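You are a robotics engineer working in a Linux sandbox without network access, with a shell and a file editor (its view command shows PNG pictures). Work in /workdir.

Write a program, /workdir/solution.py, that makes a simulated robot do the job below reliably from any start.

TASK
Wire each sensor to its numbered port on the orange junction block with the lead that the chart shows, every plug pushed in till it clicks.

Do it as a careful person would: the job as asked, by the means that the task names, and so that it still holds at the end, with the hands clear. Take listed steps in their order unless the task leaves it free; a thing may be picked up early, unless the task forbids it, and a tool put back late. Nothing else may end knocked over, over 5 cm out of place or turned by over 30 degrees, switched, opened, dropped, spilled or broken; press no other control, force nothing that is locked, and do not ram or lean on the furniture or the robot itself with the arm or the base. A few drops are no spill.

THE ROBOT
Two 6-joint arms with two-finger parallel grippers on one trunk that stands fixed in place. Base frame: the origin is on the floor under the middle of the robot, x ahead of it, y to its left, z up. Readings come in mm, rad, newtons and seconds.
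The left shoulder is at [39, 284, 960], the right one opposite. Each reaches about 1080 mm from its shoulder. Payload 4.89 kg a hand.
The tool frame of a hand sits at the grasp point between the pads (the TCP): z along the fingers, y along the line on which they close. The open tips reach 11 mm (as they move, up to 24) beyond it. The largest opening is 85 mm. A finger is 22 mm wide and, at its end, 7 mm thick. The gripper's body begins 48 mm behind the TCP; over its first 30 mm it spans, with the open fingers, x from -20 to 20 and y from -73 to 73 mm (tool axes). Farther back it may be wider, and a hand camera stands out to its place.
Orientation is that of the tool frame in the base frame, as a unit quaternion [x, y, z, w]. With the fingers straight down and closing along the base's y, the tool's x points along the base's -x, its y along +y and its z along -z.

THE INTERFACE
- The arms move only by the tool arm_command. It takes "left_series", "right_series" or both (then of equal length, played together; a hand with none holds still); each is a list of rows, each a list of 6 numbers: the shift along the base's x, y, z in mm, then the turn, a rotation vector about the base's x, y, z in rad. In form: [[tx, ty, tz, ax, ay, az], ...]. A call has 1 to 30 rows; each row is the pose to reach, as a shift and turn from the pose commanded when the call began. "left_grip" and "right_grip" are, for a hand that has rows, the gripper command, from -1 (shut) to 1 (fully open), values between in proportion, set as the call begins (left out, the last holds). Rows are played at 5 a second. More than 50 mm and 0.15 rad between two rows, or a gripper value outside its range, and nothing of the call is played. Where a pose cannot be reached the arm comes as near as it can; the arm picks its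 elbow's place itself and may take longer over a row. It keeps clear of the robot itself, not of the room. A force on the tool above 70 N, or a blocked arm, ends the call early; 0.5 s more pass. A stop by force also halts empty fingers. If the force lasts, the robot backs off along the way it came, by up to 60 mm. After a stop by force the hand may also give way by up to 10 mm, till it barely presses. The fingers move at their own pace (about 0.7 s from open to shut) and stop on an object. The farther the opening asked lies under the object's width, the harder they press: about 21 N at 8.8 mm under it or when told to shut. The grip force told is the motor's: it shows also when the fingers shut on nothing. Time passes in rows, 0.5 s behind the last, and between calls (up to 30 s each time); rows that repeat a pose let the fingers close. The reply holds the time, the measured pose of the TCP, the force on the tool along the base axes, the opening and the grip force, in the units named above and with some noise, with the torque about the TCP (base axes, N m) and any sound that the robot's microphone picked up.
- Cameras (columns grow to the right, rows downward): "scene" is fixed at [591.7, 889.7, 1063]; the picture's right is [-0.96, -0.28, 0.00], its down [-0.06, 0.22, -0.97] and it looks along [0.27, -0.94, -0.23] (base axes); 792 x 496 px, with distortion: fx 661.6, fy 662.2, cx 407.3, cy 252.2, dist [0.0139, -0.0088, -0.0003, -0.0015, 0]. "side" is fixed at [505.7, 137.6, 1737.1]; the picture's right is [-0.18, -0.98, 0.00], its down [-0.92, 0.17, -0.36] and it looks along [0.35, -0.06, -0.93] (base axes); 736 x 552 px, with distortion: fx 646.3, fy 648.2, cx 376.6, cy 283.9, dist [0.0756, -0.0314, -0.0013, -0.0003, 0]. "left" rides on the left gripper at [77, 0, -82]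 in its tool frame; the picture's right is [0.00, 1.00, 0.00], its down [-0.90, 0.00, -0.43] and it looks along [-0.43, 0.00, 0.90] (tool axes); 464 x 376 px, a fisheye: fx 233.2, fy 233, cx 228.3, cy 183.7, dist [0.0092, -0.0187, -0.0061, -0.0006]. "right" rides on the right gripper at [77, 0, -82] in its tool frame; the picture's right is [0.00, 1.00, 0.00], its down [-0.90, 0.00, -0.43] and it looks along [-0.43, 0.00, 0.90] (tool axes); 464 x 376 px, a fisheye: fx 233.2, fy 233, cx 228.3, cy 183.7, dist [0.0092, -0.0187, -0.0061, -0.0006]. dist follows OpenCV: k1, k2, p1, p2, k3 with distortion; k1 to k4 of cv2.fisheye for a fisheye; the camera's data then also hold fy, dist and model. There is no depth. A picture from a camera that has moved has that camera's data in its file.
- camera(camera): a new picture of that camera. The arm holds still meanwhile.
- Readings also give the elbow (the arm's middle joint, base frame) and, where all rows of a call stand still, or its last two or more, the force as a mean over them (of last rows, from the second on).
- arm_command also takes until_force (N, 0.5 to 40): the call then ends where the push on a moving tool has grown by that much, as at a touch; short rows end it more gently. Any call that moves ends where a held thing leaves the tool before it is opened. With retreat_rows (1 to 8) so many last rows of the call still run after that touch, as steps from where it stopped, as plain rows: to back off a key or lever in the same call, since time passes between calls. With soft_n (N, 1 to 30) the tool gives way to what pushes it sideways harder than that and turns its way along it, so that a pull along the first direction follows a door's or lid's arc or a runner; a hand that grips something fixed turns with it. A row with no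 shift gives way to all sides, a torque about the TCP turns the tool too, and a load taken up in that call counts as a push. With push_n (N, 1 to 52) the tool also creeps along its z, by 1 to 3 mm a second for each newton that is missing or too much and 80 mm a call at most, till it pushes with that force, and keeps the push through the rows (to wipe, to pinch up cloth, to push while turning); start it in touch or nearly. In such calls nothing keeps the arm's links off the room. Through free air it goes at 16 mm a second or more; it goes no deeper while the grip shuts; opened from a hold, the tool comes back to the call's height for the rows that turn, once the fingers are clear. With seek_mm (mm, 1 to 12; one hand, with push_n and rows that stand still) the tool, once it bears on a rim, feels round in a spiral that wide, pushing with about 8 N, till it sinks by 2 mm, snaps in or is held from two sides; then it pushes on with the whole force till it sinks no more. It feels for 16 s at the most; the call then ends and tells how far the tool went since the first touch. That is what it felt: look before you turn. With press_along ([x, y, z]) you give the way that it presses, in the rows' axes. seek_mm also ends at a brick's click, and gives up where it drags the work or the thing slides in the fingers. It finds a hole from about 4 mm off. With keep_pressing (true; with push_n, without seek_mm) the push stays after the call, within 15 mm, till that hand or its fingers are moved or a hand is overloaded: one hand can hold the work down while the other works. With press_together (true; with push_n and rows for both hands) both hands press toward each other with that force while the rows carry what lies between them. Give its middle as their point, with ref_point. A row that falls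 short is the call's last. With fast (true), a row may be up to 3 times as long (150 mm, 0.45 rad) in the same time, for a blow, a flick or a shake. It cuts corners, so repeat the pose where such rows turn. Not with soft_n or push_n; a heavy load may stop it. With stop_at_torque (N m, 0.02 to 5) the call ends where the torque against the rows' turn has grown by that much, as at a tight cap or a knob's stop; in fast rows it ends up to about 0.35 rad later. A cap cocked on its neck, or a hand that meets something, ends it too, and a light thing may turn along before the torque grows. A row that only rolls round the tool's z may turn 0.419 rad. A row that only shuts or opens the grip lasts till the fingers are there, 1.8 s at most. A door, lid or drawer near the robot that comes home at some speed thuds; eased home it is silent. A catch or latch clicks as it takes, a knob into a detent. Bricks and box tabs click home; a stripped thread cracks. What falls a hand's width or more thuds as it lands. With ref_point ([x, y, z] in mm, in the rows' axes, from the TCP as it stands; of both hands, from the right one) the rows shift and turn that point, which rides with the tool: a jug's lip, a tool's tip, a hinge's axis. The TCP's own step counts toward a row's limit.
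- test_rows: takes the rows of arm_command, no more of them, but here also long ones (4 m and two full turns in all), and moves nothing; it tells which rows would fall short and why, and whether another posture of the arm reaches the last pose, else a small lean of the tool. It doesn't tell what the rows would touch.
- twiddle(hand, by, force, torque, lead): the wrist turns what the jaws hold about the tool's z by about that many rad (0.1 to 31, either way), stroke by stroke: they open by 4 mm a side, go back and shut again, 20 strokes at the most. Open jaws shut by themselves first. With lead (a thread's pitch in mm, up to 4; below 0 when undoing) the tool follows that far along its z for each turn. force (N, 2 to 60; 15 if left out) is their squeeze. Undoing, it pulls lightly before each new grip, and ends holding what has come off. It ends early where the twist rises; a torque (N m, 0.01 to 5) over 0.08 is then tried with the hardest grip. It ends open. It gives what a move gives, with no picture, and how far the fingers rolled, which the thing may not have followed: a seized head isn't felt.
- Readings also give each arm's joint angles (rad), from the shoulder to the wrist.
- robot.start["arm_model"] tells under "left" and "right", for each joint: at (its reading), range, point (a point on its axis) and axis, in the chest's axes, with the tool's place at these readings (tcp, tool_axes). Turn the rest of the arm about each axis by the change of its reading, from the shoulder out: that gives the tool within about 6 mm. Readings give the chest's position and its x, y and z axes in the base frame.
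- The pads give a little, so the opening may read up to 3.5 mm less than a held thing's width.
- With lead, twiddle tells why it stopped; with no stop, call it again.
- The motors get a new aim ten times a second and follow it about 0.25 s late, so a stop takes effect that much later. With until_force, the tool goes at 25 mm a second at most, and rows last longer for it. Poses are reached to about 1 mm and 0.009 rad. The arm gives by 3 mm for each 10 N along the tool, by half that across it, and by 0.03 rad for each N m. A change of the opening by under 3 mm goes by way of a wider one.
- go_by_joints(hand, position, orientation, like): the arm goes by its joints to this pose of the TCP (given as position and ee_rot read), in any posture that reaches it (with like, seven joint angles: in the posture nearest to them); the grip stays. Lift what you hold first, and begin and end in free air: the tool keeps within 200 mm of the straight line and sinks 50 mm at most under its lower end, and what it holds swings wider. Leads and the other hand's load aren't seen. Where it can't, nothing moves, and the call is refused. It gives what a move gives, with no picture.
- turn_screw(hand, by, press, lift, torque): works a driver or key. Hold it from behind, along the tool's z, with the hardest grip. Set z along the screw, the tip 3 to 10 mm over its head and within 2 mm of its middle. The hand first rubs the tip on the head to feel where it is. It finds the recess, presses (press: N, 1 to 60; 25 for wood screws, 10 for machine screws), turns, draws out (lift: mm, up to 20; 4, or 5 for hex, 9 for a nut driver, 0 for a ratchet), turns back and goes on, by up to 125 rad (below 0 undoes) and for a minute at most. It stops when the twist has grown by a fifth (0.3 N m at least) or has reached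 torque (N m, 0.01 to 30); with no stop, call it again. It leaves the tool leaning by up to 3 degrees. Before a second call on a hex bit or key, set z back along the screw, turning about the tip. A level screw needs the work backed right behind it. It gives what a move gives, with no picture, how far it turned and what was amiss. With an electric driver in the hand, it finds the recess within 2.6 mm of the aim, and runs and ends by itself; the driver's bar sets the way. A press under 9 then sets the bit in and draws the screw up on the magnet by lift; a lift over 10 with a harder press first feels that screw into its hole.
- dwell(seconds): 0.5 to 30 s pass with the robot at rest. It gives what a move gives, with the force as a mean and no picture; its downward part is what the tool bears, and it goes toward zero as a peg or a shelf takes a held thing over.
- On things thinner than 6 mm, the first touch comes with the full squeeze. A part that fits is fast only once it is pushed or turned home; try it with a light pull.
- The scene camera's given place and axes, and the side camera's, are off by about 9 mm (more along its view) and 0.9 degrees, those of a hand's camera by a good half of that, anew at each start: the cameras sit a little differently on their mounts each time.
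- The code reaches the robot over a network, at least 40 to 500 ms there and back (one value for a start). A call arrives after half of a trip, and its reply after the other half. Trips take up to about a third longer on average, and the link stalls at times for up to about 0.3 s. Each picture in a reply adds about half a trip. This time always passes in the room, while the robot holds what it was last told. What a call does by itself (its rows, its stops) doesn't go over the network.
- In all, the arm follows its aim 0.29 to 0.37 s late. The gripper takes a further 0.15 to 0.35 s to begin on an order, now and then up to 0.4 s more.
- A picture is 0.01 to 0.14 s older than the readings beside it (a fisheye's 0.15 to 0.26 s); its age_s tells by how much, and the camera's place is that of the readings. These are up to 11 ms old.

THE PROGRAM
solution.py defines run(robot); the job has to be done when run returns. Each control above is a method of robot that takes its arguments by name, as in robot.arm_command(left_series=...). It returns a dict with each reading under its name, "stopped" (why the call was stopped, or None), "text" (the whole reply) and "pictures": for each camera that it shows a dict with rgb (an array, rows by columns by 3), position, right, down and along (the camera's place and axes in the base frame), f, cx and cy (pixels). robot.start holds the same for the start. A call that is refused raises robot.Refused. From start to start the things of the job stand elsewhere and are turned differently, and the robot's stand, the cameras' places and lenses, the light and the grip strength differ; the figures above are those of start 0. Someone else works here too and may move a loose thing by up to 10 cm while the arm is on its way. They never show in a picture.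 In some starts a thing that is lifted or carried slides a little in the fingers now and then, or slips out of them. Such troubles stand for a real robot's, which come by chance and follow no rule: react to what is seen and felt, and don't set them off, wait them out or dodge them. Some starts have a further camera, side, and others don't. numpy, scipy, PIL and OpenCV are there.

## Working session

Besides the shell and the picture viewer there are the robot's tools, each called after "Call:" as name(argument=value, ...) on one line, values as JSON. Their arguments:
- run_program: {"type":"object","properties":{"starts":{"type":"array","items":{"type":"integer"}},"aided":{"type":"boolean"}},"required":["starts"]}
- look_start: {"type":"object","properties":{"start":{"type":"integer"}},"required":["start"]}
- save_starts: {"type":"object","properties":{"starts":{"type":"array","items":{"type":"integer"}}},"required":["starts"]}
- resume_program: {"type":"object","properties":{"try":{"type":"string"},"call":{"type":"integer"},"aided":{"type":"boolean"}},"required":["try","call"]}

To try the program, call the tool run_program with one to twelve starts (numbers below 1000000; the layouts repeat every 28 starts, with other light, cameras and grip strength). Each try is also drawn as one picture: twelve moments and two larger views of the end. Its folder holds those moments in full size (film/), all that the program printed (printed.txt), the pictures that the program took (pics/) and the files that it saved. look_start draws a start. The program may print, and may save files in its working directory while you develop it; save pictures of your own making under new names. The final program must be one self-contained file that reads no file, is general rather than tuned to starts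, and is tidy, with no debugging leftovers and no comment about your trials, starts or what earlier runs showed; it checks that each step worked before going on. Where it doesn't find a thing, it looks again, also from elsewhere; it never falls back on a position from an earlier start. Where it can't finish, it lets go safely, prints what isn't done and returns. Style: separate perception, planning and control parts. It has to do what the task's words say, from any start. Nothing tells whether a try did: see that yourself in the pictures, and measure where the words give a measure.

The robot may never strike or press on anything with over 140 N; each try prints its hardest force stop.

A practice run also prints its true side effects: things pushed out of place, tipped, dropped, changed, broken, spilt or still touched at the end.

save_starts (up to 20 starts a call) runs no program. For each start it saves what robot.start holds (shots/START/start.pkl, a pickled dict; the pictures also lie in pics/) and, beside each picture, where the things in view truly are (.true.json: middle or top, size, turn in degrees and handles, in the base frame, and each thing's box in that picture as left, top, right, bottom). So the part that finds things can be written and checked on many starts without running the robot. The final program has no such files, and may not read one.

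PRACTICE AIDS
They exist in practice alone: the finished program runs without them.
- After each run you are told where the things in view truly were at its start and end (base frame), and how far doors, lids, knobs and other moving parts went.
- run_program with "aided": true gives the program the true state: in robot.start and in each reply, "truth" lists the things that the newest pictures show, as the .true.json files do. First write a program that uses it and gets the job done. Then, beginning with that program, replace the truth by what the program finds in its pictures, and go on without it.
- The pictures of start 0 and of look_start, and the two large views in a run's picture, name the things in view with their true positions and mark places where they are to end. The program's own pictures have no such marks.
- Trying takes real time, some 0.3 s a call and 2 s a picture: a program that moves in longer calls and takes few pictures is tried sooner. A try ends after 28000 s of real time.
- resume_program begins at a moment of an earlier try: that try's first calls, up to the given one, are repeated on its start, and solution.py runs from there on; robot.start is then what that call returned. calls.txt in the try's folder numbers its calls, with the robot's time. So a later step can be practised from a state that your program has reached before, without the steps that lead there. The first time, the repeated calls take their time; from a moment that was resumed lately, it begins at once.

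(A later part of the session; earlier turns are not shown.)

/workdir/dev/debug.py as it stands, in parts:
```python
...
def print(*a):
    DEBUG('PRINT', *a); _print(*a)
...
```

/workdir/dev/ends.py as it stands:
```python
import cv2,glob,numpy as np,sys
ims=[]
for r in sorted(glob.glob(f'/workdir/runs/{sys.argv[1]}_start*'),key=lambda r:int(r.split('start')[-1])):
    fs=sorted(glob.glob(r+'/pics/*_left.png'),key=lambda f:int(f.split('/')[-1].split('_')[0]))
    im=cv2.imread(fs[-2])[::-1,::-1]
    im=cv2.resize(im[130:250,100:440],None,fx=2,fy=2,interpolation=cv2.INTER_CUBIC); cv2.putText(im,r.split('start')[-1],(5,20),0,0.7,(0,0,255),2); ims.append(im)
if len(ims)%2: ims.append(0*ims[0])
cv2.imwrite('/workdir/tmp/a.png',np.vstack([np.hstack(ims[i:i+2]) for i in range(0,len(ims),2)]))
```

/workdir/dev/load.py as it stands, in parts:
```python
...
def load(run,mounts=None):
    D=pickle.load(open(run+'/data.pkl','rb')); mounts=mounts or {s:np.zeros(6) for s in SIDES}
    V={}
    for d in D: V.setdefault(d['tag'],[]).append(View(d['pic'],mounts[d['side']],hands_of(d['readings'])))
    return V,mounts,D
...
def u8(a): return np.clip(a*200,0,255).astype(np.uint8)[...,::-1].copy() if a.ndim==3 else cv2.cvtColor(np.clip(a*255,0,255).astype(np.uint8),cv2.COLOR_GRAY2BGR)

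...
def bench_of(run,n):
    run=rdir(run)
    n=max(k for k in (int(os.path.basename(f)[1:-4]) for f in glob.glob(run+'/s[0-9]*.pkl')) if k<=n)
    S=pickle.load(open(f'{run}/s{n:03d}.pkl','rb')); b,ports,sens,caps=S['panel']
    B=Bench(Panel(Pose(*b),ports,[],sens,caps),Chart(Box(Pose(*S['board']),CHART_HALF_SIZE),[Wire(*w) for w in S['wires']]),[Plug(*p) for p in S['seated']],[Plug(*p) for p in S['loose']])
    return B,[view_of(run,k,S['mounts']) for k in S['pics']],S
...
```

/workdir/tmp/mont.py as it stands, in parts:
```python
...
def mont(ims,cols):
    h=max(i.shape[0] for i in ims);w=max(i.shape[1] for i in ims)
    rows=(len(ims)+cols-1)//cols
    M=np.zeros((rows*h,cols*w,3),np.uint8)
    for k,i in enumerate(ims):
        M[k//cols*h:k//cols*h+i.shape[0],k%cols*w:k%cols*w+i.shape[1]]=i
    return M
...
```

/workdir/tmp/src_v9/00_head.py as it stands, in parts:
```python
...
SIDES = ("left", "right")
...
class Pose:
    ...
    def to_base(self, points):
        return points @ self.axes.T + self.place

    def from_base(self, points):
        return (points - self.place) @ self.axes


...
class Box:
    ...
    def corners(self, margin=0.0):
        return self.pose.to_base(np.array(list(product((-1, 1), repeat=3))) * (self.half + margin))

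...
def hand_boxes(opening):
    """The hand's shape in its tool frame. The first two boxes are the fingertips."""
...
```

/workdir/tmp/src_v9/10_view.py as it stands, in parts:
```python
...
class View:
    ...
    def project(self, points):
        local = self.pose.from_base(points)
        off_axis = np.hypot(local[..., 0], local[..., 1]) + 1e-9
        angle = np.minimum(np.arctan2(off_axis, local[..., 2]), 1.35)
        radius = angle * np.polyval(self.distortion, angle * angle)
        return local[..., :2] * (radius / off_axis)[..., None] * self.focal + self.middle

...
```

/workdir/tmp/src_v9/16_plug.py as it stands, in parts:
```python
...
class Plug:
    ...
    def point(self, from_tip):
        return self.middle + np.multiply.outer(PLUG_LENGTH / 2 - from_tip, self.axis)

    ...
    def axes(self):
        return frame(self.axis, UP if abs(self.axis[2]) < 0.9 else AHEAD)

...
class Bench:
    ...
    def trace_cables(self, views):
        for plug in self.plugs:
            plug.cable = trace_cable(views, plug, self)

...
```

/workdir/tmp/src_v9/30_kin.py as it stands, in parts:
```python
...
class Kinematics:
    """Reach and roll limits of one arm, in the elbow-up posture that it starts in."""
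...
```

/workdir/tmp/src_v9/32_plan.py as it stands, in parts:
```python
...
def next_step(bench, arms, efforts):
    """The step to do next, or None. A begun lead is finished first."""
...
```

Call:
run_program(starts=[140,143,146,149,152,155,157,158,161,165,166,167])

```text
start 140: the program ran to its end; ended at 2422 s after 779 calls; force stops 0; side effects: none; picture: runs/029_start140/film.png
truly, at the start (base frame, mm): yellow lead middle [986.0, 301.0, 743.0]; yellow plug middle [974.0, 156.0, 747.0], turned -178.0 degrees; yellow plug middle [1019.0, 160.0, 747.0], turned -177.0 degrees; green lead middle [868.0, -322.0, 743.0]; green plug middle [879.0, -177.0, 747.0], turned 165.0 degrees; green plug middle [923.0, -187.0, 747.0], turned 165.0 degrees; black lead middle [922.0, 400.0, 743.0]; black plug middle [913.0, 256.0, 747.0], turned -177.0 degrees; black plug middle [957.0, 260.0, 747.0], turned -176.0 degrees; blue lead middle [921.0, -10.0, 743.0]; blue plug middle [873.0, 127.0, 747.0], turned -172.0 degrees; blue plug middle [918.0, 135.0, 747.0], turned -172.0 degrees; purple lead middle [1012.0, -200.0, 743.0]; purple plug middle [974.0, -64.0, 747.0], turned -172.0 degrees; purple plug middle [1012.0, -54.0, 747.0], turned -168.0 degrees
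truly, at the end (base frame, mm): yellow lead middle [884.0, 241.0, 834.0]; yellow plug middle [800.0, 320.0, 797.0], turned 179.0 degrees; yellow plug middle [800.0, 140.0, 797.0], turned -127.0 degrees; green lead middle [884.0, 159.0, 841.0]; green plug middle [801.0, 60.0, 797.0], turned 45.0 degrees; green plug middle [801.0, 255.0, 797.0], turned 0.0 degrees; black lead middle [852.0, 38.0, 816.0]; black plug middle [801.0, -96.0, 797.0], turned 113.0 degrees; black plug middle [800.0, 180.0, 797.0], turned 47.0 degrees; blue lead middle [721.0, -114.0, 818.0]; blue plug middle [799.0, -160.0, 797.0], turned -1.0 degrees; blue plug middle [800.0, -20.0, 797.0], turned -46.0 degrees; purple lead middle [860.0, -71.0, 852.0]; purple plug middle [800.0, -225.0, 797.0], turned 0.0 degrees; purple plug middle [801.0, 100.0, 797.0], turned -49.0 degrees; wiring chart middle [1183.0, -47.0, 873.0], turned -102.0 degrees
Trying again: the left hand was held up.
Trying again: the lead has slipped out of the right hand.
Every sensor is wired.

start 143: the program ran to its end; ended at 1966 s after 656 calls; force stops 0; side effects: none; picture: runs/029_start143/film.png
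truly, at the start (base frame, mm): yellow lead middle [945.0, 163.0, 743.0]; yellow plug middle [932.0, 18.0, 747.0], turned -178.0 degrees; yellow plug middle [977.0, 21.0, 747.0], turned -178.0 degrees; green lead middle [804.0, -410.0, 743.0]; green plug middle [822.0, -265.0, 747.0], turned 81.0 degrees; green plug middle [864.0, -281.0, 747.0], turned 157.0 degrees; black lead middle [887.0, 327.0, 743.0]; black plug middle [827.0, 195.0, 747.0], turned 162.0 degrees; black plug middle [870.0, 183.0, 747.0], turned 162.0 degrees; blue lead middle [856.0, -164.0, 743.0]; blue plug middle [882.0, -33.0, 747.0], turned 152.0 degrees; blue plug middle [922.0, -53.0, 747.0], turned 152.0 degrees; purple lead middle [957.0, -404.0, 743.0]; purple plug middle [910.0, -267.0, 747.0], turned -172.0 degrees; purple plug middle [955.0, -259.0, 747.0], turned -172.0 degrees
truly, at the end (base frame, mm): yellow lead middle [833.0, 139.0, 838.0]; yellow plug middle [750.0, 220.0, 797.0], turned -180.0 degrees; yellow plug middle [750.0, 40.0, 797.0], turned -128.0 degrees; green lead middle [830.0, 61.0, 855.0]; green plug middle [750.0, -40.0, 797.0], turned 45.0 degrees; green plug middle [750.0, 154.0, 797.0], turned 0.0 degrees; black lead middle [817.0, -64.0, 829.0]; black plug middle [750.0, 79.0, 797.0], turned 90.0 degrees; black plug middle [749.0, -195.0, 797.0], turned 158.0 degrees; blue lead middle [683.0, -216.0, 804.0]; blue plug middle [750.0, -260.0, 797.0], turned 0.0 degrees; blue plug middle [750.0, -121.0, 797.0], turned 3.0 degrees; purple lead middle [806.0, -170.0, 860.0]; purple plug middle [750.0, -325.0, 797.0], turned -1.0 degrees; purple plug middle [749.0, 0.0, 797.0], turned -45.0 degrees; wiring chart middle [1118.0, -119.0, 873.0], turned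 -93.0 degrees
Every sensor is wired.

start 146: the program ran to its end; ended at 1983 s after 659 calls; force stops 0; side effects: none; picture: runs/029_start146/film.png
truly, at the start (base frame, mm): yellow lead middle [939.0, 389.0, 743.0]; yellow plug middle [944.0, 244.0, 747.0], turned -173.0 degrees; yellow plug middle [986.0, 253.0, 747.0], turned -177.0 degrees; green lead middle [823.0, -259.0, 743.0]; green plug middle [815.0, -114.0, 747.0], turned 173.0 degrees; green plug middle [859.0, -118.0, 747.0], turned 172.0 degrees; black lead middle [912.0, 440.0, 745.0]; black plug middle [825.0, 332.0, 747.0], turned 157.0 degrees; black plug middle [867.0, 294.0, 747.0], turned 166.0 degrees; blue lead middle [828.0, 68.0, 743.0]; blue plug middle [853.0, 213.0, 747.0], turned 149.0 degrees; blue plug middle [893.0, 191.0, 747.0], turned 150.0 degrees; purple lead middle [941.0, -50.0, 743.0]; purple plug middle [909.0, 92.0, 747.0], turned -178.0 degrees; purple plug middle [954.0, 95.0, 747.0], turned -178.0 degrees
truly, at the end (base frame, mm): yellow lead middle [832.0, 291.0, 839.0]; yellow plug middle [750.0, 370.0, 797.0], turned 180.0 degrees; yellow plug middle [750.0, 190.0, 796.0], turned -127.0 degrees; green lead middle [833.0, 209.0, 843.0]; green plug middle [750.0, 110.0, 797.0], turned 46.0 degrees; green plug middle [750.0, 305.0, 797.0], turned -1.0 degrees; black lead middle [814.0, 91.0, 822.0]; black plug middle [750.0, 230.0, 797.0], turned 91.0 degrees; black plug middle [750.0, -45.0, 797.0], turned -172.0 degrees; blue lead middle [665.0, -59.0, 843.0]; blue plug middle [750.0, -110.0, 797.0], turned 0.0 degrees; blue plug middle [750.0, 30.0, 797.0], turned -45.0 degrees; purple lead middle [809.0, -17.0, 856.0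]; purple plug middle [750.0, -175.0, 797.0], turned 7.0 degrees; purple plug middle [750.0, 150.0, 797.0], turned -45.0 degrees; wiring chart middle [1128.0, 157.0, 873.0], turned -87.0 degrees
Every sensor is wired.

start 149: the program ran to its end; ended at 1928 s after 625 calls; force stops 0; side effects: none; picture: runs/029_start149/film.png
truly, at the start (base frame, mm): yellow lead middle [958.0, 265.0, 743.0]; yellow plug middle [968.0, 120.0, 747.0], turned -170.0 degrees; yellow plug middle [1013.0, 130.0, 747.0], turned -168.0 degrees; green lead middle [992.0, -404.0, 743.0]; green plug middle [900.0, -291.0, 747.0], turned -151.0 degrees; green plug middle [939.0, -268.0, 747.0], turned -152.0 degrees; black lead middle [847.0, 322.0, 744.0]; black plug middle [843.0, 178.0, 749.0], turned -96.0 degrees; black plug middle [881.0, 190.0, 747.0], turned 17.0 degrees; blue lead middle [915.0, -159.0, 743.0]; blue plug middle [911.0, -16.0, 747.0], turned 175.0 degrees; blue plug middle [956.0, -18.0, 747.0], turned 175.0 degrees; purple lead middle [1030.0, -292.0, 743.0]; purple plug middle [960.0, -165.0, 747.0], turned -162.0 degrees; purple plug middle [1002.0, -150.0, 747.0], turned -162.0 degrees
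truly, at the end (base frame, mm): yellow lead middle [883.0, 141.0, 838.0]; yellow plug middle [800.0, 220.0, 797.0], turned -180.0 degrees; yellow plug middle [800.0, 40.0, 797.0], turned -132.0 degrees; green lead middle [884.0, 60.0, 840.0]; green plug middle [800.0, -40.0, 797.0], turned 46.0 degrees; green plug middle [801.0, 155.0, 797.0], turned -1.0 degrees; black lead middle [859.0, -62.0, 836.0]; black plug middle [800.0, 80.0, 797.0], turned 44.0 degrees; black plug middle [800.0, -195.0, 797.0], turned -1.0 degrees; blue lead middle [730.0, -237.0, 830.0]; blue plug middle [799.0, -260.0, 797.0], turned 0.0 degrees; blue plug middle [800.0, -120.0, 797.0], turned -90.0 degrees; purple lead middle [860.0, -168.0, 856.0]; purple plug middle [800.0, -325.0, 797.0], turned 7.0 degrees; purple plug middle [800.0, 0.0, 797.0], turned -45.0 degrees
Every sensor is wired.

start 152: the program ran to its end; ended at 2131 s after 708 calls; force stops 0; side effects: none; picture: runs/029_start152/film.png
truly, at the start (base frame, mm): yellow lead middle [955.0, 91.0, 748.0]; yellow plug middle [977.0, -51.0, 747.0], turned -166.0 degrees; yellow plug middle [1020.0, -37.0, 747.0], turned -166.0 degrees; green lead middle [848.0, -456.0, 744.0]; green plug middle [885.0, -317.0, 747.0], turned 153.0 degrees; green plug middle [926.0, -336.0, 747.0], turned 151.0 degrees; black lead middle [985.0, 238.0, 743.0]; black plug middle [889.0, 129.0, 747.0], turned 144.0 degrees; black plug middle [927.0, 105.0, 747.0], turned 146.0 degrees; blue lead middle [890.0, -164.0, 743.0]; blue plug middle [885.0, -19.0, 747.0], turned 171.0 degrees; blue plug middle [930.0, -25.0, 747.0], turned 171.0 degrees; purple lead middle [956.0, -381.0, 743.0]; purple plug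 middle [959.0, -236.0, 747.0], turned 168.0 degrees; purple plug middle [1003.0, -244.0, 747.0], turned 168.0 degrees
truly, at the end (base frame, mm): yellow lead middle [726.0, 101.0, 806.0]; yellow plug middle [800.0, 170.0, 797.0], turned -180.0 degrees; yellow plug middle [800.0, -10.0, 797.0], turned -135.0 degrees; green lead middle [885.0, 9.0, 853.0]; green plug middle [800.0, -91.0, 797.0], turned 45.0 degrees; green plug middle [801.0, 105.0, 797.0], turned -1.0 degrees; black lead middle [863.0, -111.0, 818.0]; black plug middle [800.0, 30.0, 797.0], turned 91.0 degrees; black plug middle [800.0, -245.0, 797.0], turned -179.0 degrees; blue lead middle [727.0, -280.0, 829.0]; blue plug middle [800.0, -310.0, 797.0], turned 1.0 degrees; blue plug middle [800.0, -170.0, 797.0], turned -90.0 degrees; purple lead middle [857.0, -219.0, 861.0]; purple plug middle [800.0, -375.0, 797.0], turned 7.0 degrees; purple plug middle [800.0, -50.0, 797.0], turned -45.0 degrees
Every sensor is wired.

start 155: the program ran to its end; ended at 2851 s after 947 calls; force stops 0; side effects: none; picture: runs/029_start155/film.png
truly, at the start (base frame, mm): yellow lead middle [903.0, 380.0, 744.0]; yellow plug middle [915.0, 239.0, 747.0], turned -165.0 degrees; yellow plug middle [959.0, 242.0, 747.0], turned -168.0 degrees; green lead middle [892.0, -277.0, 743.0]; green plug middle [823.0, -149.0, 747.0], turned -164.0 degrees; green plug middle [867.0, -135.0, 747.0], turned 116.0 degrees; black lead middle [842.0, 389.0, 744.0]; black plug middle [819.0, 239.0, 747.0], turned 176.0 degrees; black plug middle [849.0, 256.0, 747.0], turned 173.0 degrees; blue lead middle [856.0, -56.0, 744.0]; blue plug middle [842.0, 63.0, 747.0], turned 174.0 degrees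; blue plug middle [887.0, 59.0, 747.0], turned 174.0 degrees; purple lead middle [932.0, -288.0, 745.0]; purple plug middle [923.0, -142.0, 747.0], turned -176.0 degrees; purple plug middle [976.0, -149.0, 747.0], turned 169.0 degrees
truly, at the end (base frame, mm): yellow lead middle [835.0, 243.0, 837.0]; yellow plug middle [750.0, 320.0, 797.0], turned 180.0 degrees; yellow plug middle [750.0, 140.0, 797.0], turned -171.0 degrees; green lead middle [834.0, 157.0, 844.0]; green plug middle [750.0, 60.0, 797.0], turned 44.0 degrees; green plug middle [750.0, 255.0, 797.0], turned -1.0 degrees; black lead middle [801.0, 24.0, 794.0]; black plug middle [751.0, 180.0, 797.0], turned 53.0 degrees; black plug middle [750.0, -95.0, 797.0], turned 179.0 degrees; blue lead middle [670.0, -113.0, 856.0]; blue plug middle [749.0, -161.0, 797.0], turned -1.0 degrees; blue plug middle [749.0, -20.0, 797.0], turned 2.0 degrees; purple lead middle [749.0, -97.0, 859.0]; purple plug middle [750.0, 99.0, 797.0], turned -179.0 degrees; purple plug middle [750.0, -225.0, 797.0], turned -47.0 degrees; wiring chart middle [1130.0, -30.0, 873.0], turned -98.0 degrees
Trying again: the fingers stopped 0.0 mm apart at the purple lead.
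Trying again: the right hand was held up.
Every sensor is wired.

start 157: the program ran to its end; ended at 1972 s after 630 calls; force stops 0; side effects: none; picture: runs/029_start157/film.png
truly, at the start (base frame, mm): yellow lead middle [981.0, 133.0, 743.0]; yellow plug middle [965.0, -11.0, 747.0], turned -179.0 degrees; yellow plug middle [1010.0, -9.0, 747.0], turned -179.0 degrees; green lead middle [937.0, -372.0, 743.0]; green plug middle [891.0, -234.0, 747.0], turned 143.0 degrees; green plug middle [935.0, -227.0, 747.0], turned -172.0 degrees; black lead middle [924.0, 345.0, 743.0]; black plug middle [872.0, 210.0, 747.0], turned 166.0 degrees; black plug middle [916.0, 201.0, 747.0], turned 166.0 degrees; blue lead middle [879.0, -110.0, 743.0]; blue plug middle [879.0, 33.0, 747.0], turned 142.0 degrees; blue plug middle [915.0, 7.0, 747.0], turned 142.0 degrees; purple lead middle [1004.0, -285.0, 743.0]; purple plug middle [952.0, -149.0, 747.0], turned -170.0 degrees; purple plug middle [996.0, -140.0, 747.0], turned -170.0 degrees
truly, at the end (base frame, mm): yellow lead middle [884.0, 139.0, 838.0]; yellow plug middle [800.0, 220.0, 797.0], turned 179.0 degrees; yellow plug middle [800.0, 40.0, 797.0], turned -135.0 degrees; green lead middle [882.0, 58.0, 845.0]; green plug middle [800.0, -40.0, 797.0], turned 45.0 degrees; green plug middle [800.0, 155.0, 797.0], turned -1.0 degrees; black lead middle [864.0, -61.0, 818.0]; black plug middle [800.0, 80.0, 797.0], turned 90.0 degrees; black plug middle [800.0, -195.0, 797.0], turned 173.0 degrees; blue lead middle [728.0, -223.0, 827.0]; blue plug middle [799.0, -260.0, 797.0], turned 3.0 degrees; blue plug middle [799.0, -121.0, 797.0], turned -137.0 degrees; purple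 lead middle [859.0, -169.0, 856.0]; purple plug middle [800.0, -325.0, 797.0], turned -2.0 degrees; purple plug middle [799.0, -1.0, 797.0], turned -45.0 degrees; wiring chart middle [1165.0, -163.0, 873.0], turned -86.0 degrees
Every sensor is wired.

start 158: the program ran to its end; ended at 2201 s after 728 calls; force stops 0; side effects: none; picture: runs/029_start158/film.png
truly, at the start (base frame, mm): yellow lead middle [1054.0, 256.0, 743.0]; yellow plug middle [976.0, 134.0, 747.0], turned 150.0 degrees; yellow plug middle [1017.0, 116.0, 747.0], turned 155.0 degrees; green lead middle [922.0, -381.0, 743.0]; green plug middle [891.0, -245.0, 747.0], turned -178.0 degrees; green plug middle [922.0, -233.0, 747.0], turned 177.0 degrees; black lead middle [972.0, 168.0, 745.0]; black plug middle [963.0, 26.0, 747.0], turned 177.0 degrees; black plug middle [1008.0, 25.0, 747.0], turned 176.0 degrees; blue lead middle [893.0, -104.0, 743.0]; blue plug middle [876.0, 42.0, 747.0], turned 166.0 degrees; blue plug middle [920.0, 33.0, 747.0], turned 167.0 degrees; purple lead middle [917.0, -364.0, 745.0]; purple plug middle [988.0, -225.0, 747.0], turned 158.0 degrees; purple plug middle [1029.0, -287.0, 747.0], turned 147.0 degrees
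truly, at the end (base frame, mm): yellow lead middle [879.0, 143.0, 825.0]; yellow plug middle [800.0, 220.0, 797.0], turned -179.0 degrees; yellow plug middle [800.0, 40.0, 797.0], turned -134.0 degrees; green lead middle [883.0, 57.0, 846.0]; green plug middle [800.0, -40.0, 797.0], turned 45.0 degrees; green plug middle [800.0, 155.0, 797.0], turned 0.0 degrees; black lead middle [866.0, -45.0, 832.0]; black plug middle [800.0, 79.0, 797.0], turned 180.0 degrees; black plug middle [800.0, -195.0, 797.0], turned -157.0 degrees; blue lead middle [726.0, -209.0, 810.0]; blue plug middle [799.0, -260.0, 797.0], turned 4.0 degrees; blue plug middle [800.0, -121.0, 797.0], turned -45.0 degrees; purple lead middle [783.0, -205.0, 842.0]; purple plug middle [800.0, -2.0, 797.0], turned 180.0 degrees; purple plug middle [800.0, -325.0, 797.0], turned 19.0 degrees; wiring chart middle [1190.0, -141.0, 873.0], turned -102.0 degrees
Every sensor is wired.

start 161: the program ran to its end; ended at 2395 s after 805 calls; force stops 0; side effects: none; picture: runs/029_start161/film.png
truly, at the start (base frame, mm): yellow lead middle [956.0, 151.0, 743.0]; yellow plug middle [910.0, 13.0, 747.0], turned 169.0 degrees; yellow plug middle [955.0, 6.0, 747.0], turned 169.0 degrees; green lead middle [855.0, -435.0, 744.0]; green plug middle [821.0, -290.0, 747.0], turned -176.0 degrees; green plug middle [864.0, -295.0, 747.0], turned 115.0 degrees; black lead middle [834.0, 282.0, 743.0]; black plug middle [809.0, 139.0, 747.0], turned 177.0 degrees; black plug middle [854.0, 139.0, 747.0], turned 177.0 degrees; blue lead middle [836.0, -187.0, 743.0]; blue plug middle [833.0, -71.0, 747.0], turned -166.0 degrees; blue plug middle [876.0, -59.0, 747.0], turned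 -165.0 degrees; purple lead middle [912.0, -447.0, 744.0]; purple plug middle [929.0, -305.0, 747.0], turned 165.0 degrees; purple plug middle [958.0, -309.0, 747.0], turned 168.0 degrees
truly, at the end (base frame, mm): yellow lead middle [823.0, 88.0, 808.0]; yellow plug middle [750.0, 170.0, 797.0], turned 180.0 degrees; yellow plug middle [750.0, -11.0, 797.0], turned -127.0 degrees; green lead middle [772.0, -23.0, 828.0]; green plug middle [750.0, -91.0, 797.0], turned -96.0 degrees; green plug middle [750.0, 104.0, 797.0], turned 0.0 degrees; black lead middle [818.0, -111.0, 814.0]; black plug middle [750.0, 30.0, 797.0], turned 137.0 degrees; black plug middle [750.0, -246.0, 797.0], turned 169.0 degrees; blue lead middle [684.0, -278.0, 829.0]; blue plug middle [750.0, -310.0, 797.0], turned 1.0 degrees; blue plug middle [750.0, -170.0, 797.0], turned -44.0 degrees; purple lead middle [799.0, -196.0, 827.0]; purple plug middle [750.0, -50.0, 797.0], turned 122.0 degrees; purple plug middle [750.0, -375.0, 797.0], turned -120.0 degrees; wiring chart middle [1101.0, -26.0, 873.0], turned -92.0 degrees
Every sensor is wired.

start 165: the program ran to its end; ended at 2880 s after 949 calls; force stops 0; side effects: none; picture: runs/029_start165/film.png
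truly, at the start (base frame, mm): yellow lead middle [1020.0, 263.0, 743.0]; yellow plug middle [994.0, 126.0, 747.0], turned -179.0 degrees; yellow plug middle [1038.0, 115.0, 747.0], turned 178.0 degrees; green lead middle [877.0, -313.0, 744.0]; green plug middle [874.0, -167.0, 747.0], turned 168.0 degrees; green plug middle [909.0, -173.0, 748.0], turned -96.0 degrees; black lead middle [973.0, 398.0, 743.0]; black plug middle [907.0, 270.0, 747.0], turned 155.0 degrees; black plug middle [922.0, 266.0, 747.0], turned 153.0 degrees; blue lead middle [956.0, -100.0, 744.0]; blue plug middle [884.0, 25.0, 747.0], turned -162.0 degrees; blue plug middle [927.0, 42.0, 747.0], turned -161.0 degrees; purple lead middle [952.0, -223.0, 743.0]; purple plug middle [1018.0, -94.0, 747.0], turned 142.0 degrees; purple plug middle [1055.0, -121.0, 747.0], turned 143.0 degrees
truly, at the end (base frame, mm): yellow lead middle [856.0, 227.0, 803.0]; yellow plug middle [800.0, 319.0, 797.0], turned -180.0 degrees; yellow plug middle [800.0, 140.0, 797.0], turned -127.0 degrees; green lead middle [832.0, 195.0, 833.0]; green plug middle [800.0, 60.0, 798.0], turned 2.0 degrees; green plug middle [799.0, 255.0, 797.0], turned -180.0 degrees; black lead middle [863.0, 39.0, 815.0]; black plug middle [800.0, 180.0, 797.0], turned 90.0 degrees; black plug middle [800.0, -95.0, 797.0], turned 173.0 degrees; blue lead middle [736.0, -130.0, 822.0]; blue plug middle [799.0, -160.0, 797.0], turned 0.0 degrees; blue plug middle [800.0, -20.0, 797.0], turned -46.0 degrees; purple lead middle [859.0, -70.0, 858.0]; purple plug middle [800.0, -225.0, 797.0], turned 0.0 degrees; purple plug middle [800.0, 100.0, 797.0], turned -24.0 degrees
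Trying again: the left hand was held up.
Every sensor is wired.

start 166: the program ran to its end; ended at 1924 s after 654 calls; force stops 0; side effects: none; picture: runs/029_start166/film.png
truly, at the start (base frame, mm): yellow lead middle [927.0, 297.0, 755.0]; yellow plug middle [911.0, 154.0, 747.0], turned 176.0 degrees; yellow plug middle [945.0, 156.0, 747.0], turned -171.0 degrees; green lead middle [925.0, -374.0, 743.0]; green plug middle [843.0, -254.0, 747.0], turned -157.0 degrees; green plug middle [884.0, -235.0, 747.0], turned -157.0 degrees; black lead middle [901.0, 336.0, 744.0]; black plug middle [825.0, 211.0, 747.0], turned 154.0 degrees; black plug middle [861.0, 200.0, 747.0], turned 156.0 degrees; blue lead middle [892.0, -97.0, 743.0]; blue plug middle [892.0, 38.0, 747.0], turned -175.0 degrees; blue plug middle [936.0, 43.0, 747.0], turned -175.0 degrees; purple lead middle [958.0, -241.0, 743.0]; purple plug middle [918.0, -102.0, 747.0], turned -175.0 degrees; purple plug middle [963.0, -96.0, 747.0], turned -175.0 degrees
truly, at the end (base frame, mm): yellow lead middle [834.0, 191.0, 836.0]; yellow plug middle [750.0, 270.0, 797.0], turned 179.0 degrees; yellow plug middle [750.0, 90.0, 797.0], turned -127.0 degrees; green lead middle [790.0, 94.0, 831.0]; green plug middle [750.0, 10.0, 796.0], turned -131.0 degrees; green plug middle [750.0, 205.0, 797.0], turned 0.0 degrees; black lead middle [821.0, 6.0, 833.0]; black plug middle [750.0, 130.0, 797.0], turned 135.0 degrees; black plug middle [751.0, -144.0, 797.0], turned -179.0 degrees; blue lead middle [828.0, -170.0, 824.0]; blue plug middle [750.0, -210.0, 797.0], turned 0.0 degrees; blue plug middle [750.0, -71.0, 797.0], turned -45.0 degrees; purple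 lead middle [807.0, -117.0, 863.0]; purple plug middle [750.0, -275.0, 797.0], turned -1.0 degrees; purple plug middle [750.0, 49.0, 797.0], turned -45.0 degrees; wiring chart middle [1111.0, 93.0, 873.0], turned -95.0 degrees
Trying again: the lead has slipped out of the right hand.
Every sensor is wired.

start 167: the program ran to its end; ended at 2226 s after 766 calls; force stops 0; side effects: none; picture: runs/029_start167/film.png
truly, at the start (base frame, mm): yellow lead middle [902.0, 148.0, 743.0]; yellow plug middle [925.0, 2.0, 747.0], turned -149.0 degrees; yellow plug middle [962.0, 27.0, 747.0], turned -148.0 degrees; green lead middle [860.0, -386.0, 744.0]; green plug middle [823.0, -247.0, 747.0], turned -175.0 degrees; green plug middle [867.0, -240.0, 748.0], turned -86.0 degrees; black lead middle [844.0, 299.0, 743.0]; black plug middle [813.0, 157.0, 747.0], turned 175.0 degrees; black plug middle [857.0, 155.0, 747.0], turned 175.0 degrees; blue lead middle [866.0, -210.0, 743.0]; blue plug middle [822.0, -72.0, 747.0], turned -173.0 degrees; blue plug middle [866.0, -65.0, 747.0], turned -173.0 degrees; purple lead middle [978.0, -288.0, 743.0]; purple plug middle [911.0, -159.0, 747.0], turned -163.0 degrees; purple plug middle [953.0, -145.0, 747.0], turned -163.0 degrees
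truly, at the end (base frame, mm): yellow lead middle [831.0, 131.0, 828.0]; yellow plug middle [750.0, 220.0, 797.0], turned 180.0 degrees; yellow plug middle [749.0, 40.0, 797.0], turned -136.0 degrees; green lead middle [829.0, 61.0, 836.0]; green plug middle [750.0, -41.0, 797.0], turned 89.0 degrees; green plug middle [750.0, 155.0, 797.0], turned 0.0 degrees; black lead middle [818.0, -56.0, 828.0]; black plug middle [750.0, 80.0, 797.0], turned 91.0 degrees; black plug middle [750.0, -195.0, 797.0], turned -179.0 degrees; blue lead middle [832.0, -209.0, 821.0]; blue plug middle [750.0, -260.0, 797.0], turned 1.0 degrees; blue plug middle [750.0, -121.0, 797.0], turned -90.0 degrees; purple lead middle [808.0, -168.0, 861.0]; purple plug middle [750.0, -325.0, 797.0], turned 0.0 degrees; purple plug middle [750.0, 0.0, 797.0], turned -45.0 degrees; wiring chart middle [1149.0, 64.0, 873.0], turned -82.0 degrees
Trying again: the fingers stopped 14.1 mm apart at the green lead.
Trying again: the fingers stopped 11.3 mm apart at the green lead.
Trying again: the fingers stopped 14.1 mm apart at the green lead.
Trying again: the fingers stopped 11.2 mm apart at the green lead.
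Every sensor is wired.
```

```bash
cd /workdir && python3 dev/ends.py 029; cat dev/rebuild.py | head -60; ls runs/029_start167 | head
```

```text
# usage: rebuild.py RUN : makes v*.pkl and s*.pkl for a run of the clean build, from its pictures
exec(open('/workdir/dev/load.py').read())
def DEBUG_THERE(*a): pass
run=rdir(sys.argv[1])
calls=[l.split() for l in open(run+'/calls.txt')]
cams=[int(c[0]) for c in calls if c[-1]=='camera']
ps=sorted((f for f in glob.glob(run+'/pics/*.png') if not os.path.basename(f).startswith('000')),key=lambda f:int(os.path.basename(f).split('_')[0]))
assert len(ps)==len(cams),(len(ps),len(cams))
J0=json.load(open(run+'/pics/000_left.json')); C0=np.column_stack([J0[k] for k in('right','down','along')]); CT=np.diag([-1.,1,-1]).T@C0
def hand(J):
    u,_,v=np.linalg.svd(np.column_stack([J[k] for k in('right','down','along')])@CT.T); A=u@v
    return np.array(J['position'])-A@CAMERA_PLACE,Rotation.from_matrix(A).as_quat()
info={n:('left' if 'left' in os.path.basename(f) else 'right',json.load(open(f[:-4]+'.json'))) for n,f in zip(cams,ps)}
pairs=[]
for n,(s,J) in info.items():
    o=SIDES[s=='left']; m=[k for k in (n-1,n+1) if k in info and info[k][0]==o]
    r={}
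    for side,(p,q) in ((s,hand(J)),(o,hand(info[m[0]][1]) if m else ([600,OUTWARD[o]*480,1000],[0,1,0,0]))):
        r.update({side+'_position':p,side+'_ee_rot':q,side+'_finger_gap':85 if m else 35})
    pickle.dump(dict(side=s,pic=J,truth=None,readings=r),open(f'{run}/v{n:03d}.pkl','wb'))
    if m and m[0]>n: pairs.append((n,m[0]))
mounts={s:np.zeros(6) for s in SIDES}
V=[view_of(run,n,mounts) for n in cams[:12]]
ports=find_ports(V[:4],find_block(V[:2])); P=measure_panel(V[:10],list(mounts.values()),ports); B=Bench(P,read_chart(V[10:],P))
SP=[survey_poses(P,*pl)['left'].place for pl in SURVEY_PLACES]; groups=[]
for a,b in pairs[6:]:
    if info[a][0]!='left': continue
    d=np.linalg.norm(np.array(SP)-hand(info[a][1])[0],axis=1)
    if d.min()<25:
        if d.argmin()==0: groups.append([])
        groups[-1]+=[a,b]
pl=lambda L:[(p.colour,p.middle,p.axis,p.likeness) for p in L]
def where(p):
    l=P.block.from_base(p.middle); return f"{p.colour[:3]}({l[0]:.0f},{l[1]:.0f},{l[2] + 33:.0f};{np.degrees(np.arctan2(p.axis[1], p.axis[0])):.0f}){p.likeness:.2f}"
for g in groups:
    V=[view_of(run,n,mounts) for n in g]; B.check_seats(V[:8],False); B.doubtful=[]
    B.loose=[p for w in B.chart.wires if B.open_sockets(w) for p in find_plugs(V,w.colour,B)[:len(B.open_sockets(w))]]
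    print(g[-1],len(g),'seated',len(B.seated),*map(where,B.loose),flush=True)
    pickle.dump(dict(mounts=mounts,pics=g,seated=pl(B.seated),loose=pl(B.loose),panel=((P.block.place,P.block.axes),P.ports,P.sensors,P.caps),board=(B.chart.board.pose.place,B.chart.board.pose.axes),wires=[(w.colour,w.sockets) for w in B.chart.wires],efforts={}),open(f'{run}/s{g[-1]:03d}.pkl','wb'))
calls.txt
film
film.png
pics
printed.txt
solution.py
```

View /workdir/tmp/a.png

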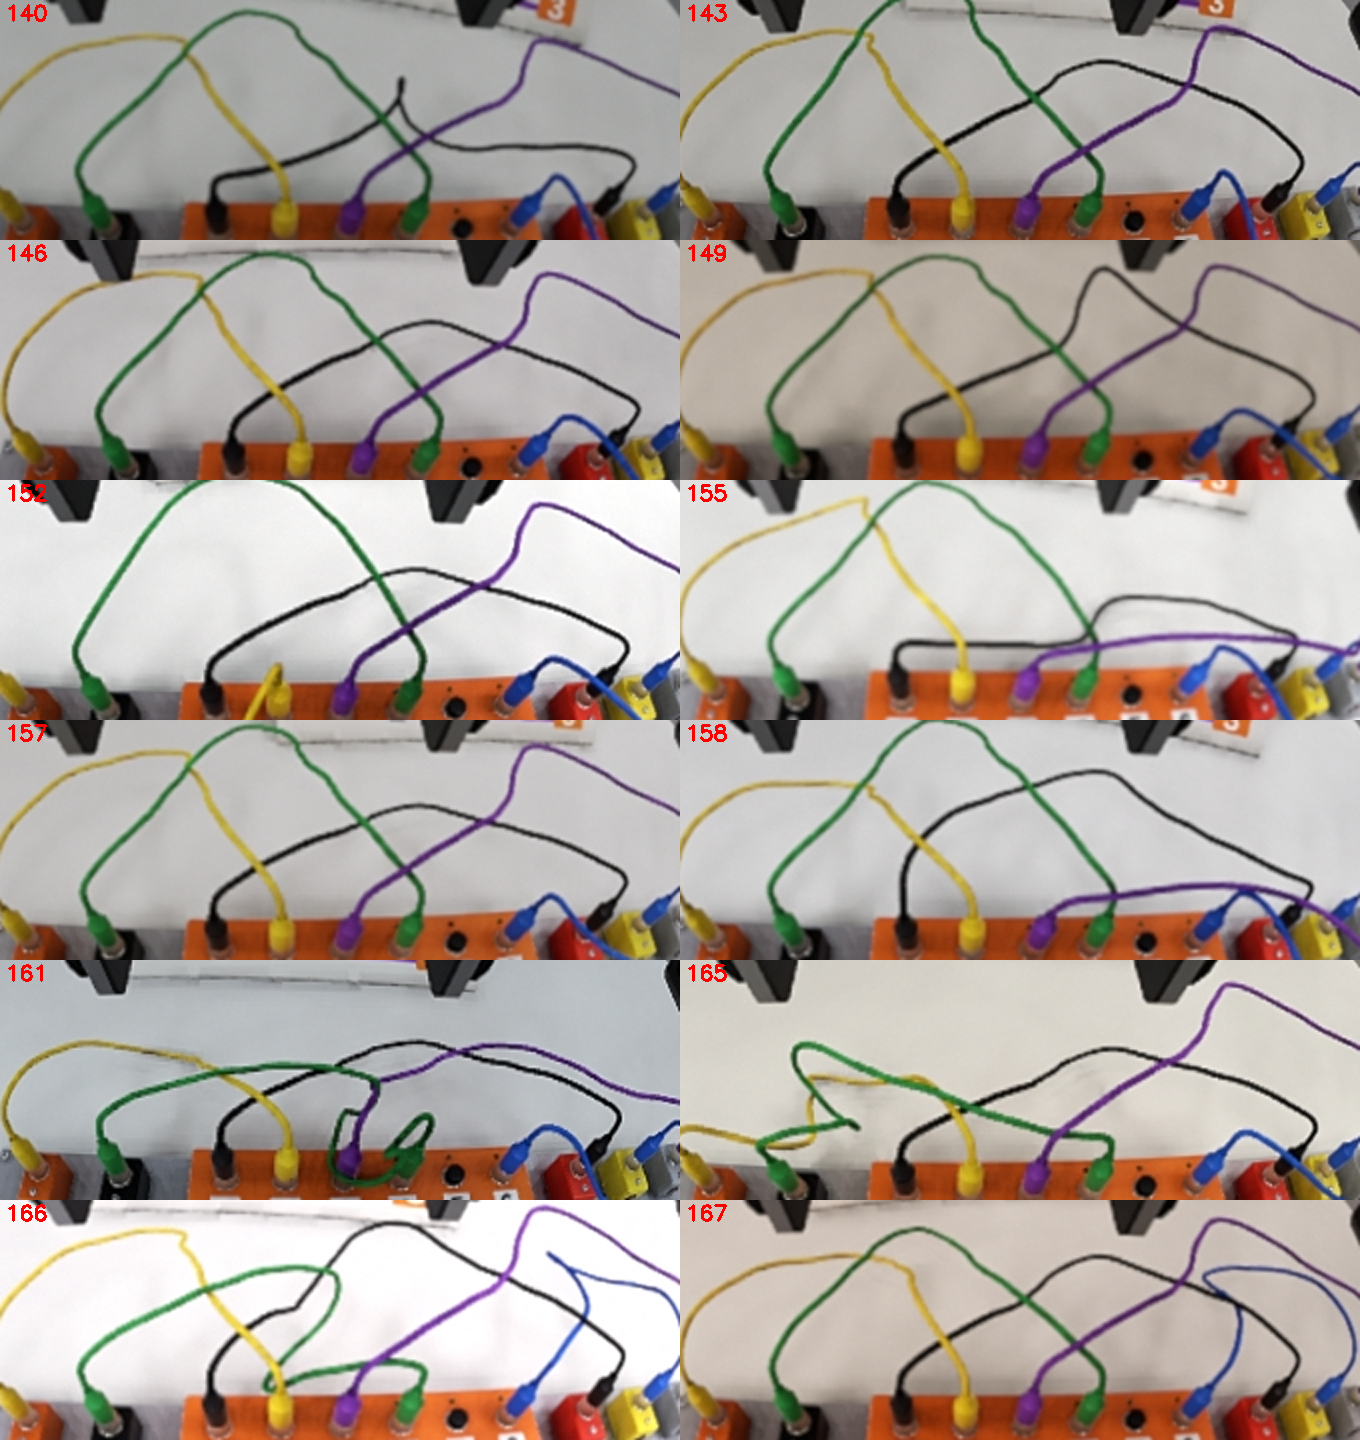

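```bash
cd /workdir && sed -i 's/^ports=find_ports(V\[:4\],find_block(V\[:2\])); P=measure_panel(V\[:10\],list(mounts.values()),ports)/blk=row_pose(find_ports(V[:4],list(mounts.values()),find_block(V[:2]))); P=measure_panel(V[:10],list(mounts.values()),blk)/' dev/rebuild.py && time python3 dev/rebuild.py 029_start167 | cut -c1-250; cat dev/cloud.py | head -40; cat dev/sp.py
```

```text
calib 60 0.08 1.21
calib 84 0.09 1.19
calib 74 0.08 0.47
calib 74 0.07 0.47
calib 138 0.08 0.47
('grey', 'yellow', 'red', 'black', 'orange') ('purple', 'blue', 'black', 'green', 'yellow') [0.97 0.97 0.98 0.96 0.98] [0.67 0.45 0.72 0.46 0.63] [2 4 0 3 1]
30 8 seated 0 pur(140,160,0;109)0.74 pur(125,203,0;109)0.74 blu(52,72,0;99)0.76 blu(45,116,0;99)0.74 bla(-178,62,0;-93)0.72 bla(-175,107,0;-93)0.67 gre(226,73,0;97)0.79 gre(220,117,0;96)0.77 yel(-22,174,0;-57)0.67 yel(-47,211,0;-57)0.65
82 8 seated 1 pur(125,203,0;109)0.74 pur(140,160,0;109)0.73 blu(19,128,0;95)0.72 bla(-178,62,0;-93)0.72 bla(-175,107,0;-93)0.67 gre(226,73,0;97)0.75 gre(223,122,0;108)0.69 yel(-22,174,0;-57)0.66 yel(-47,212,0;-57)0.63
134 8 seated 2 pur(140,160,0;109)0.74 pur(125,203,0;109)0.71 bla(-178,62,0;-93)0.71 bla(-175,107,0;-93)0.68 gre(158,93,0;126)0.77 gre(225,71,0;101)0.75 yel(-22,174,0;-57)0.66 yel(-47,212,0;-57)0.64
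193 8 seated 3 pur(126,203,0;109)0.66 pur(140,160,0;109)0.66 bla(-134,67,0;96)0.66 gre(226,71,0;101)0.70 gre(158,93,0;126)0.70 yel(-22,174,0;-56)0.63 yel(-47,211,0;-57)0.62
242 8 seated 4 pur(140,160,0;109)0.71 pur(125,203,0;109)0.70 gre(158,93,0;126)0.73 gre(225,71,0;101)0.72 yel(-22,174,0;-57)0.63 yel(-46,212,0;-57)0.57
297 8 seated 5 pur(140,160,0;109)0.71 pur(125,203,0;109)0.68 gre(158,93,0;126)0.73 gre(225,71,0;101)0.72 yel(-47,212,0;-59)0.59
351 8 seated 6 pur(140,160,0;109)0.70 pur(126,203,0;109)0.68 gre(158,93,0;126)0.72 gre(225,71,0;101)0.72
387 8 seated 6 pur(125,203,0;109)0.69 pur(140,160,0;109)0.66 gre(268,96,0;102)0.73 gre(267,138,0;95)0.71
446 8 seated 7 pur(125,203,0;109)0.70 pur(140,160,0;109)0.66 gre(153,109,0;-92)0.64
475 8 seated 7 pur(125,203,0;109)0.71 pur(140,160,0;109)0.66 gre(153,107,0;-94)0.65
504 8 seated 7 pur(125,203,0;108)0.71 pur(140,160,0;109)0.66 gre(155,110,0;-91)0.66
533 8 seated 7 pur(125,203,0;109)0.72 pur(140,160,0;109)0.65 gre(155,108,0;-92)0.66
563 8 seated 7 pur(126,203,0;109)0.71 pur(140,160,0;109)0.66 gre(155,109,0;-94)0.66
601 8 seated 7 pur(125,203,0;109)0.71 pur(140,160,0;109)0.64 gre(11,171,0;-68)0.62
652 8 seated 8 pur(125,203,0;109)0.72 pur(140,160,0;109)0.64
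707 8 seated 9 pur(106,194,0;80)0.68
758 8 seated 10
# usage: cloud.py run:n ...  -> tmp/a.png: top and front views of the traced cables
exec(open('/workdir/dev/load.py').read())
COL=dict(black=(0,0,0),yellow=(0,190,220),green=(0,150,0),blue=(255,60,0),purple=(180,0,160))
def draw(B,title='',k=float(os.environ.get('K',0.45)),marks=()):
    top=np.full((int(530*k),int(1100*k),3),255,np.uint8); fr=np.full((int(220*k),int(1100*k),3),235,np.uint8)
    def P(p):
        l=B.panel.block.from_base(p); return (int((l[0]+520)*k),int((330-l[1])*k)),(int((l[0]+520)*k),int((175-l[2])*k))
    for s in B.panel.sockets:
        a,b=P(s); cv2.circle(top,a,4,(0,120,255),1); cv2.circle(fr,b,3,(0,120,255),1)
    for q in B.plugs:
        for p in q.cable:
            a,b=P(p); cv2.circle(top,a,1,COL[q.colour],-1); cv2.circle(fr,b,1,COL[q.colour],-1)
    for p in marks:
        a,b=P(p); cv2.circle(top,a,2,(0,0,255),1); cv2.circle(fr,b,2,(0,0,255),1)
    for p in B.loose+B.seated:
        (a,b),(c,d)=P(p.tip),P(p.point(55.0)); cv2.line(top,a,c,COL[p.colour],4); cv2.line(fr,b,d,COL[p.colour],4); cv2.circle(top,a,3,(128,128,128),-1)
    im=np.vstack([top,fr]); cv2.putText(im,title,(5,18),0,0.6,(0,0,255),2); return im
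if __name__=='__main__':
    ims=[]
    for a in sys.argv[1:]:
        run,n=a.split(':'); B,V,S=bench_of(run,int(n)); t=time.time()
        B.trace_cables(V); ims.append(draw(B,a))
    cv2.imwrite('/workdir/tmp/a.png',mont(ims,min(3,len(ims))))
# usage: sp.py run scale cols callnumbers...   -> tmp/a.png
exec(open('/workdir/dev/load.py').read())
run,scale,cols=sys.argv[1],float(sys.argv[2]),int(sys.argv[3]); ims=[]
for a in sys.argv[4:]:
    f=sorted(glob.glob(rdir(run)+f'/film/{int(a[1:]):02d}_*'))[0] if a[0]=='f' else pic_path(run,int(a))
    im=cv2.imread(f); im=cv2.resize(im,None,fx=scale,fy=scale,interpolation=cv2.INTER_CUBIC if scale>=1 else cv2.INTER_AREA)
    cv2.putText(im,a,(5,18),0,0.6,(0,0,255),2); ims.append(im)
cv2.imwrite('/workdir/tmp/a.png',mont(ims,cols))
real	1m10.478s
user	1m8.974s
sys	0m1.510s
```

```bash
cd /workdir && cat > tmp/t167.py <<'E'
exec(open('/workdir/dev/cloud.py').read().split("if __name__")[0])
def DEBUG_THERE(*a): pass
st=pickle.load(open('/workdir/shots/0/start.pkl','rb')); arms={s:Kinematics(s,st) for s in SIDES}
ims=[]
for k,n in enumerate((446,475,504,533,563)):
    B,V,S=bench_of('029_start167',n); B.trace_cables(V)
    E=defaultdict(Effort); E['green'].failures=k; E['green'].steps=k
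    s=next_step(B,arms,E); g=s.grip
    print(n,s.action,g.side,g.from_tip,round(g.cost,1),g.opening,len(g.way),B.panel.block.from_base(g.plug.point(g.from_tip)),g.way[-1].axes[:,2],g.way[-1].axes[:,1])
    for v in (V[5],V[7]):
        im=u8(v.rgb); c=v.project(g.plug.point(g.from_tip)).astype(int); im=cv2.resize(im,None,fx=4,fy=4,interpolation=cv2.INTER_CUBIC)
        for b in hand_boxes(g.opening)[:2]:
            cv2.polylines(im,[cv2.convexHull((v.project(g.way[-1].to_base(b.corners()))*4+1.5).astype(np.int32))],True,(0,0,255),1)
        im=cv2.copyMakeBorder(im,150,150,150,150,0); ims.append(im[c[1]*4:c[1]*4+300,c[0]*4:c[0]*4+300])
cv2.imwrite('/workdir/tmp/a.png',mont(ims[::2]+ims[1::2],5))
E
python3 tmp/t167.py
```

```text
446 lay down right 79.0 4.1 26 1 [109.32 112.71 -37.49] [ 0.   -0.02 -1.  ] [-0.99 -0.13  0.  ]
475 lay down right 71.0 3.7 26 1 [120.95 110.7  -37.5 ] [-0.   -0.02 -1.  ] [-1.    0.01 -0.  ]
504 lay down right 71.0 3.4 26 1 [126.06 111.31 -37.5 ] [-0.   -0.02 -1.  ] [-0.98  0.21  0.  ]
533 lay down right 71.0 4.0 26 1 [121.16 111.96 -37.5 ] [-0.   -0.02 -1.  ] [-1.    0.05  0.  ]
563 lay down right 71.0 4.0 26 1 [112.09 111.95 -34.43] [ 0.    0.16 -0.99] [-1.    0.03  0.  ]
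```

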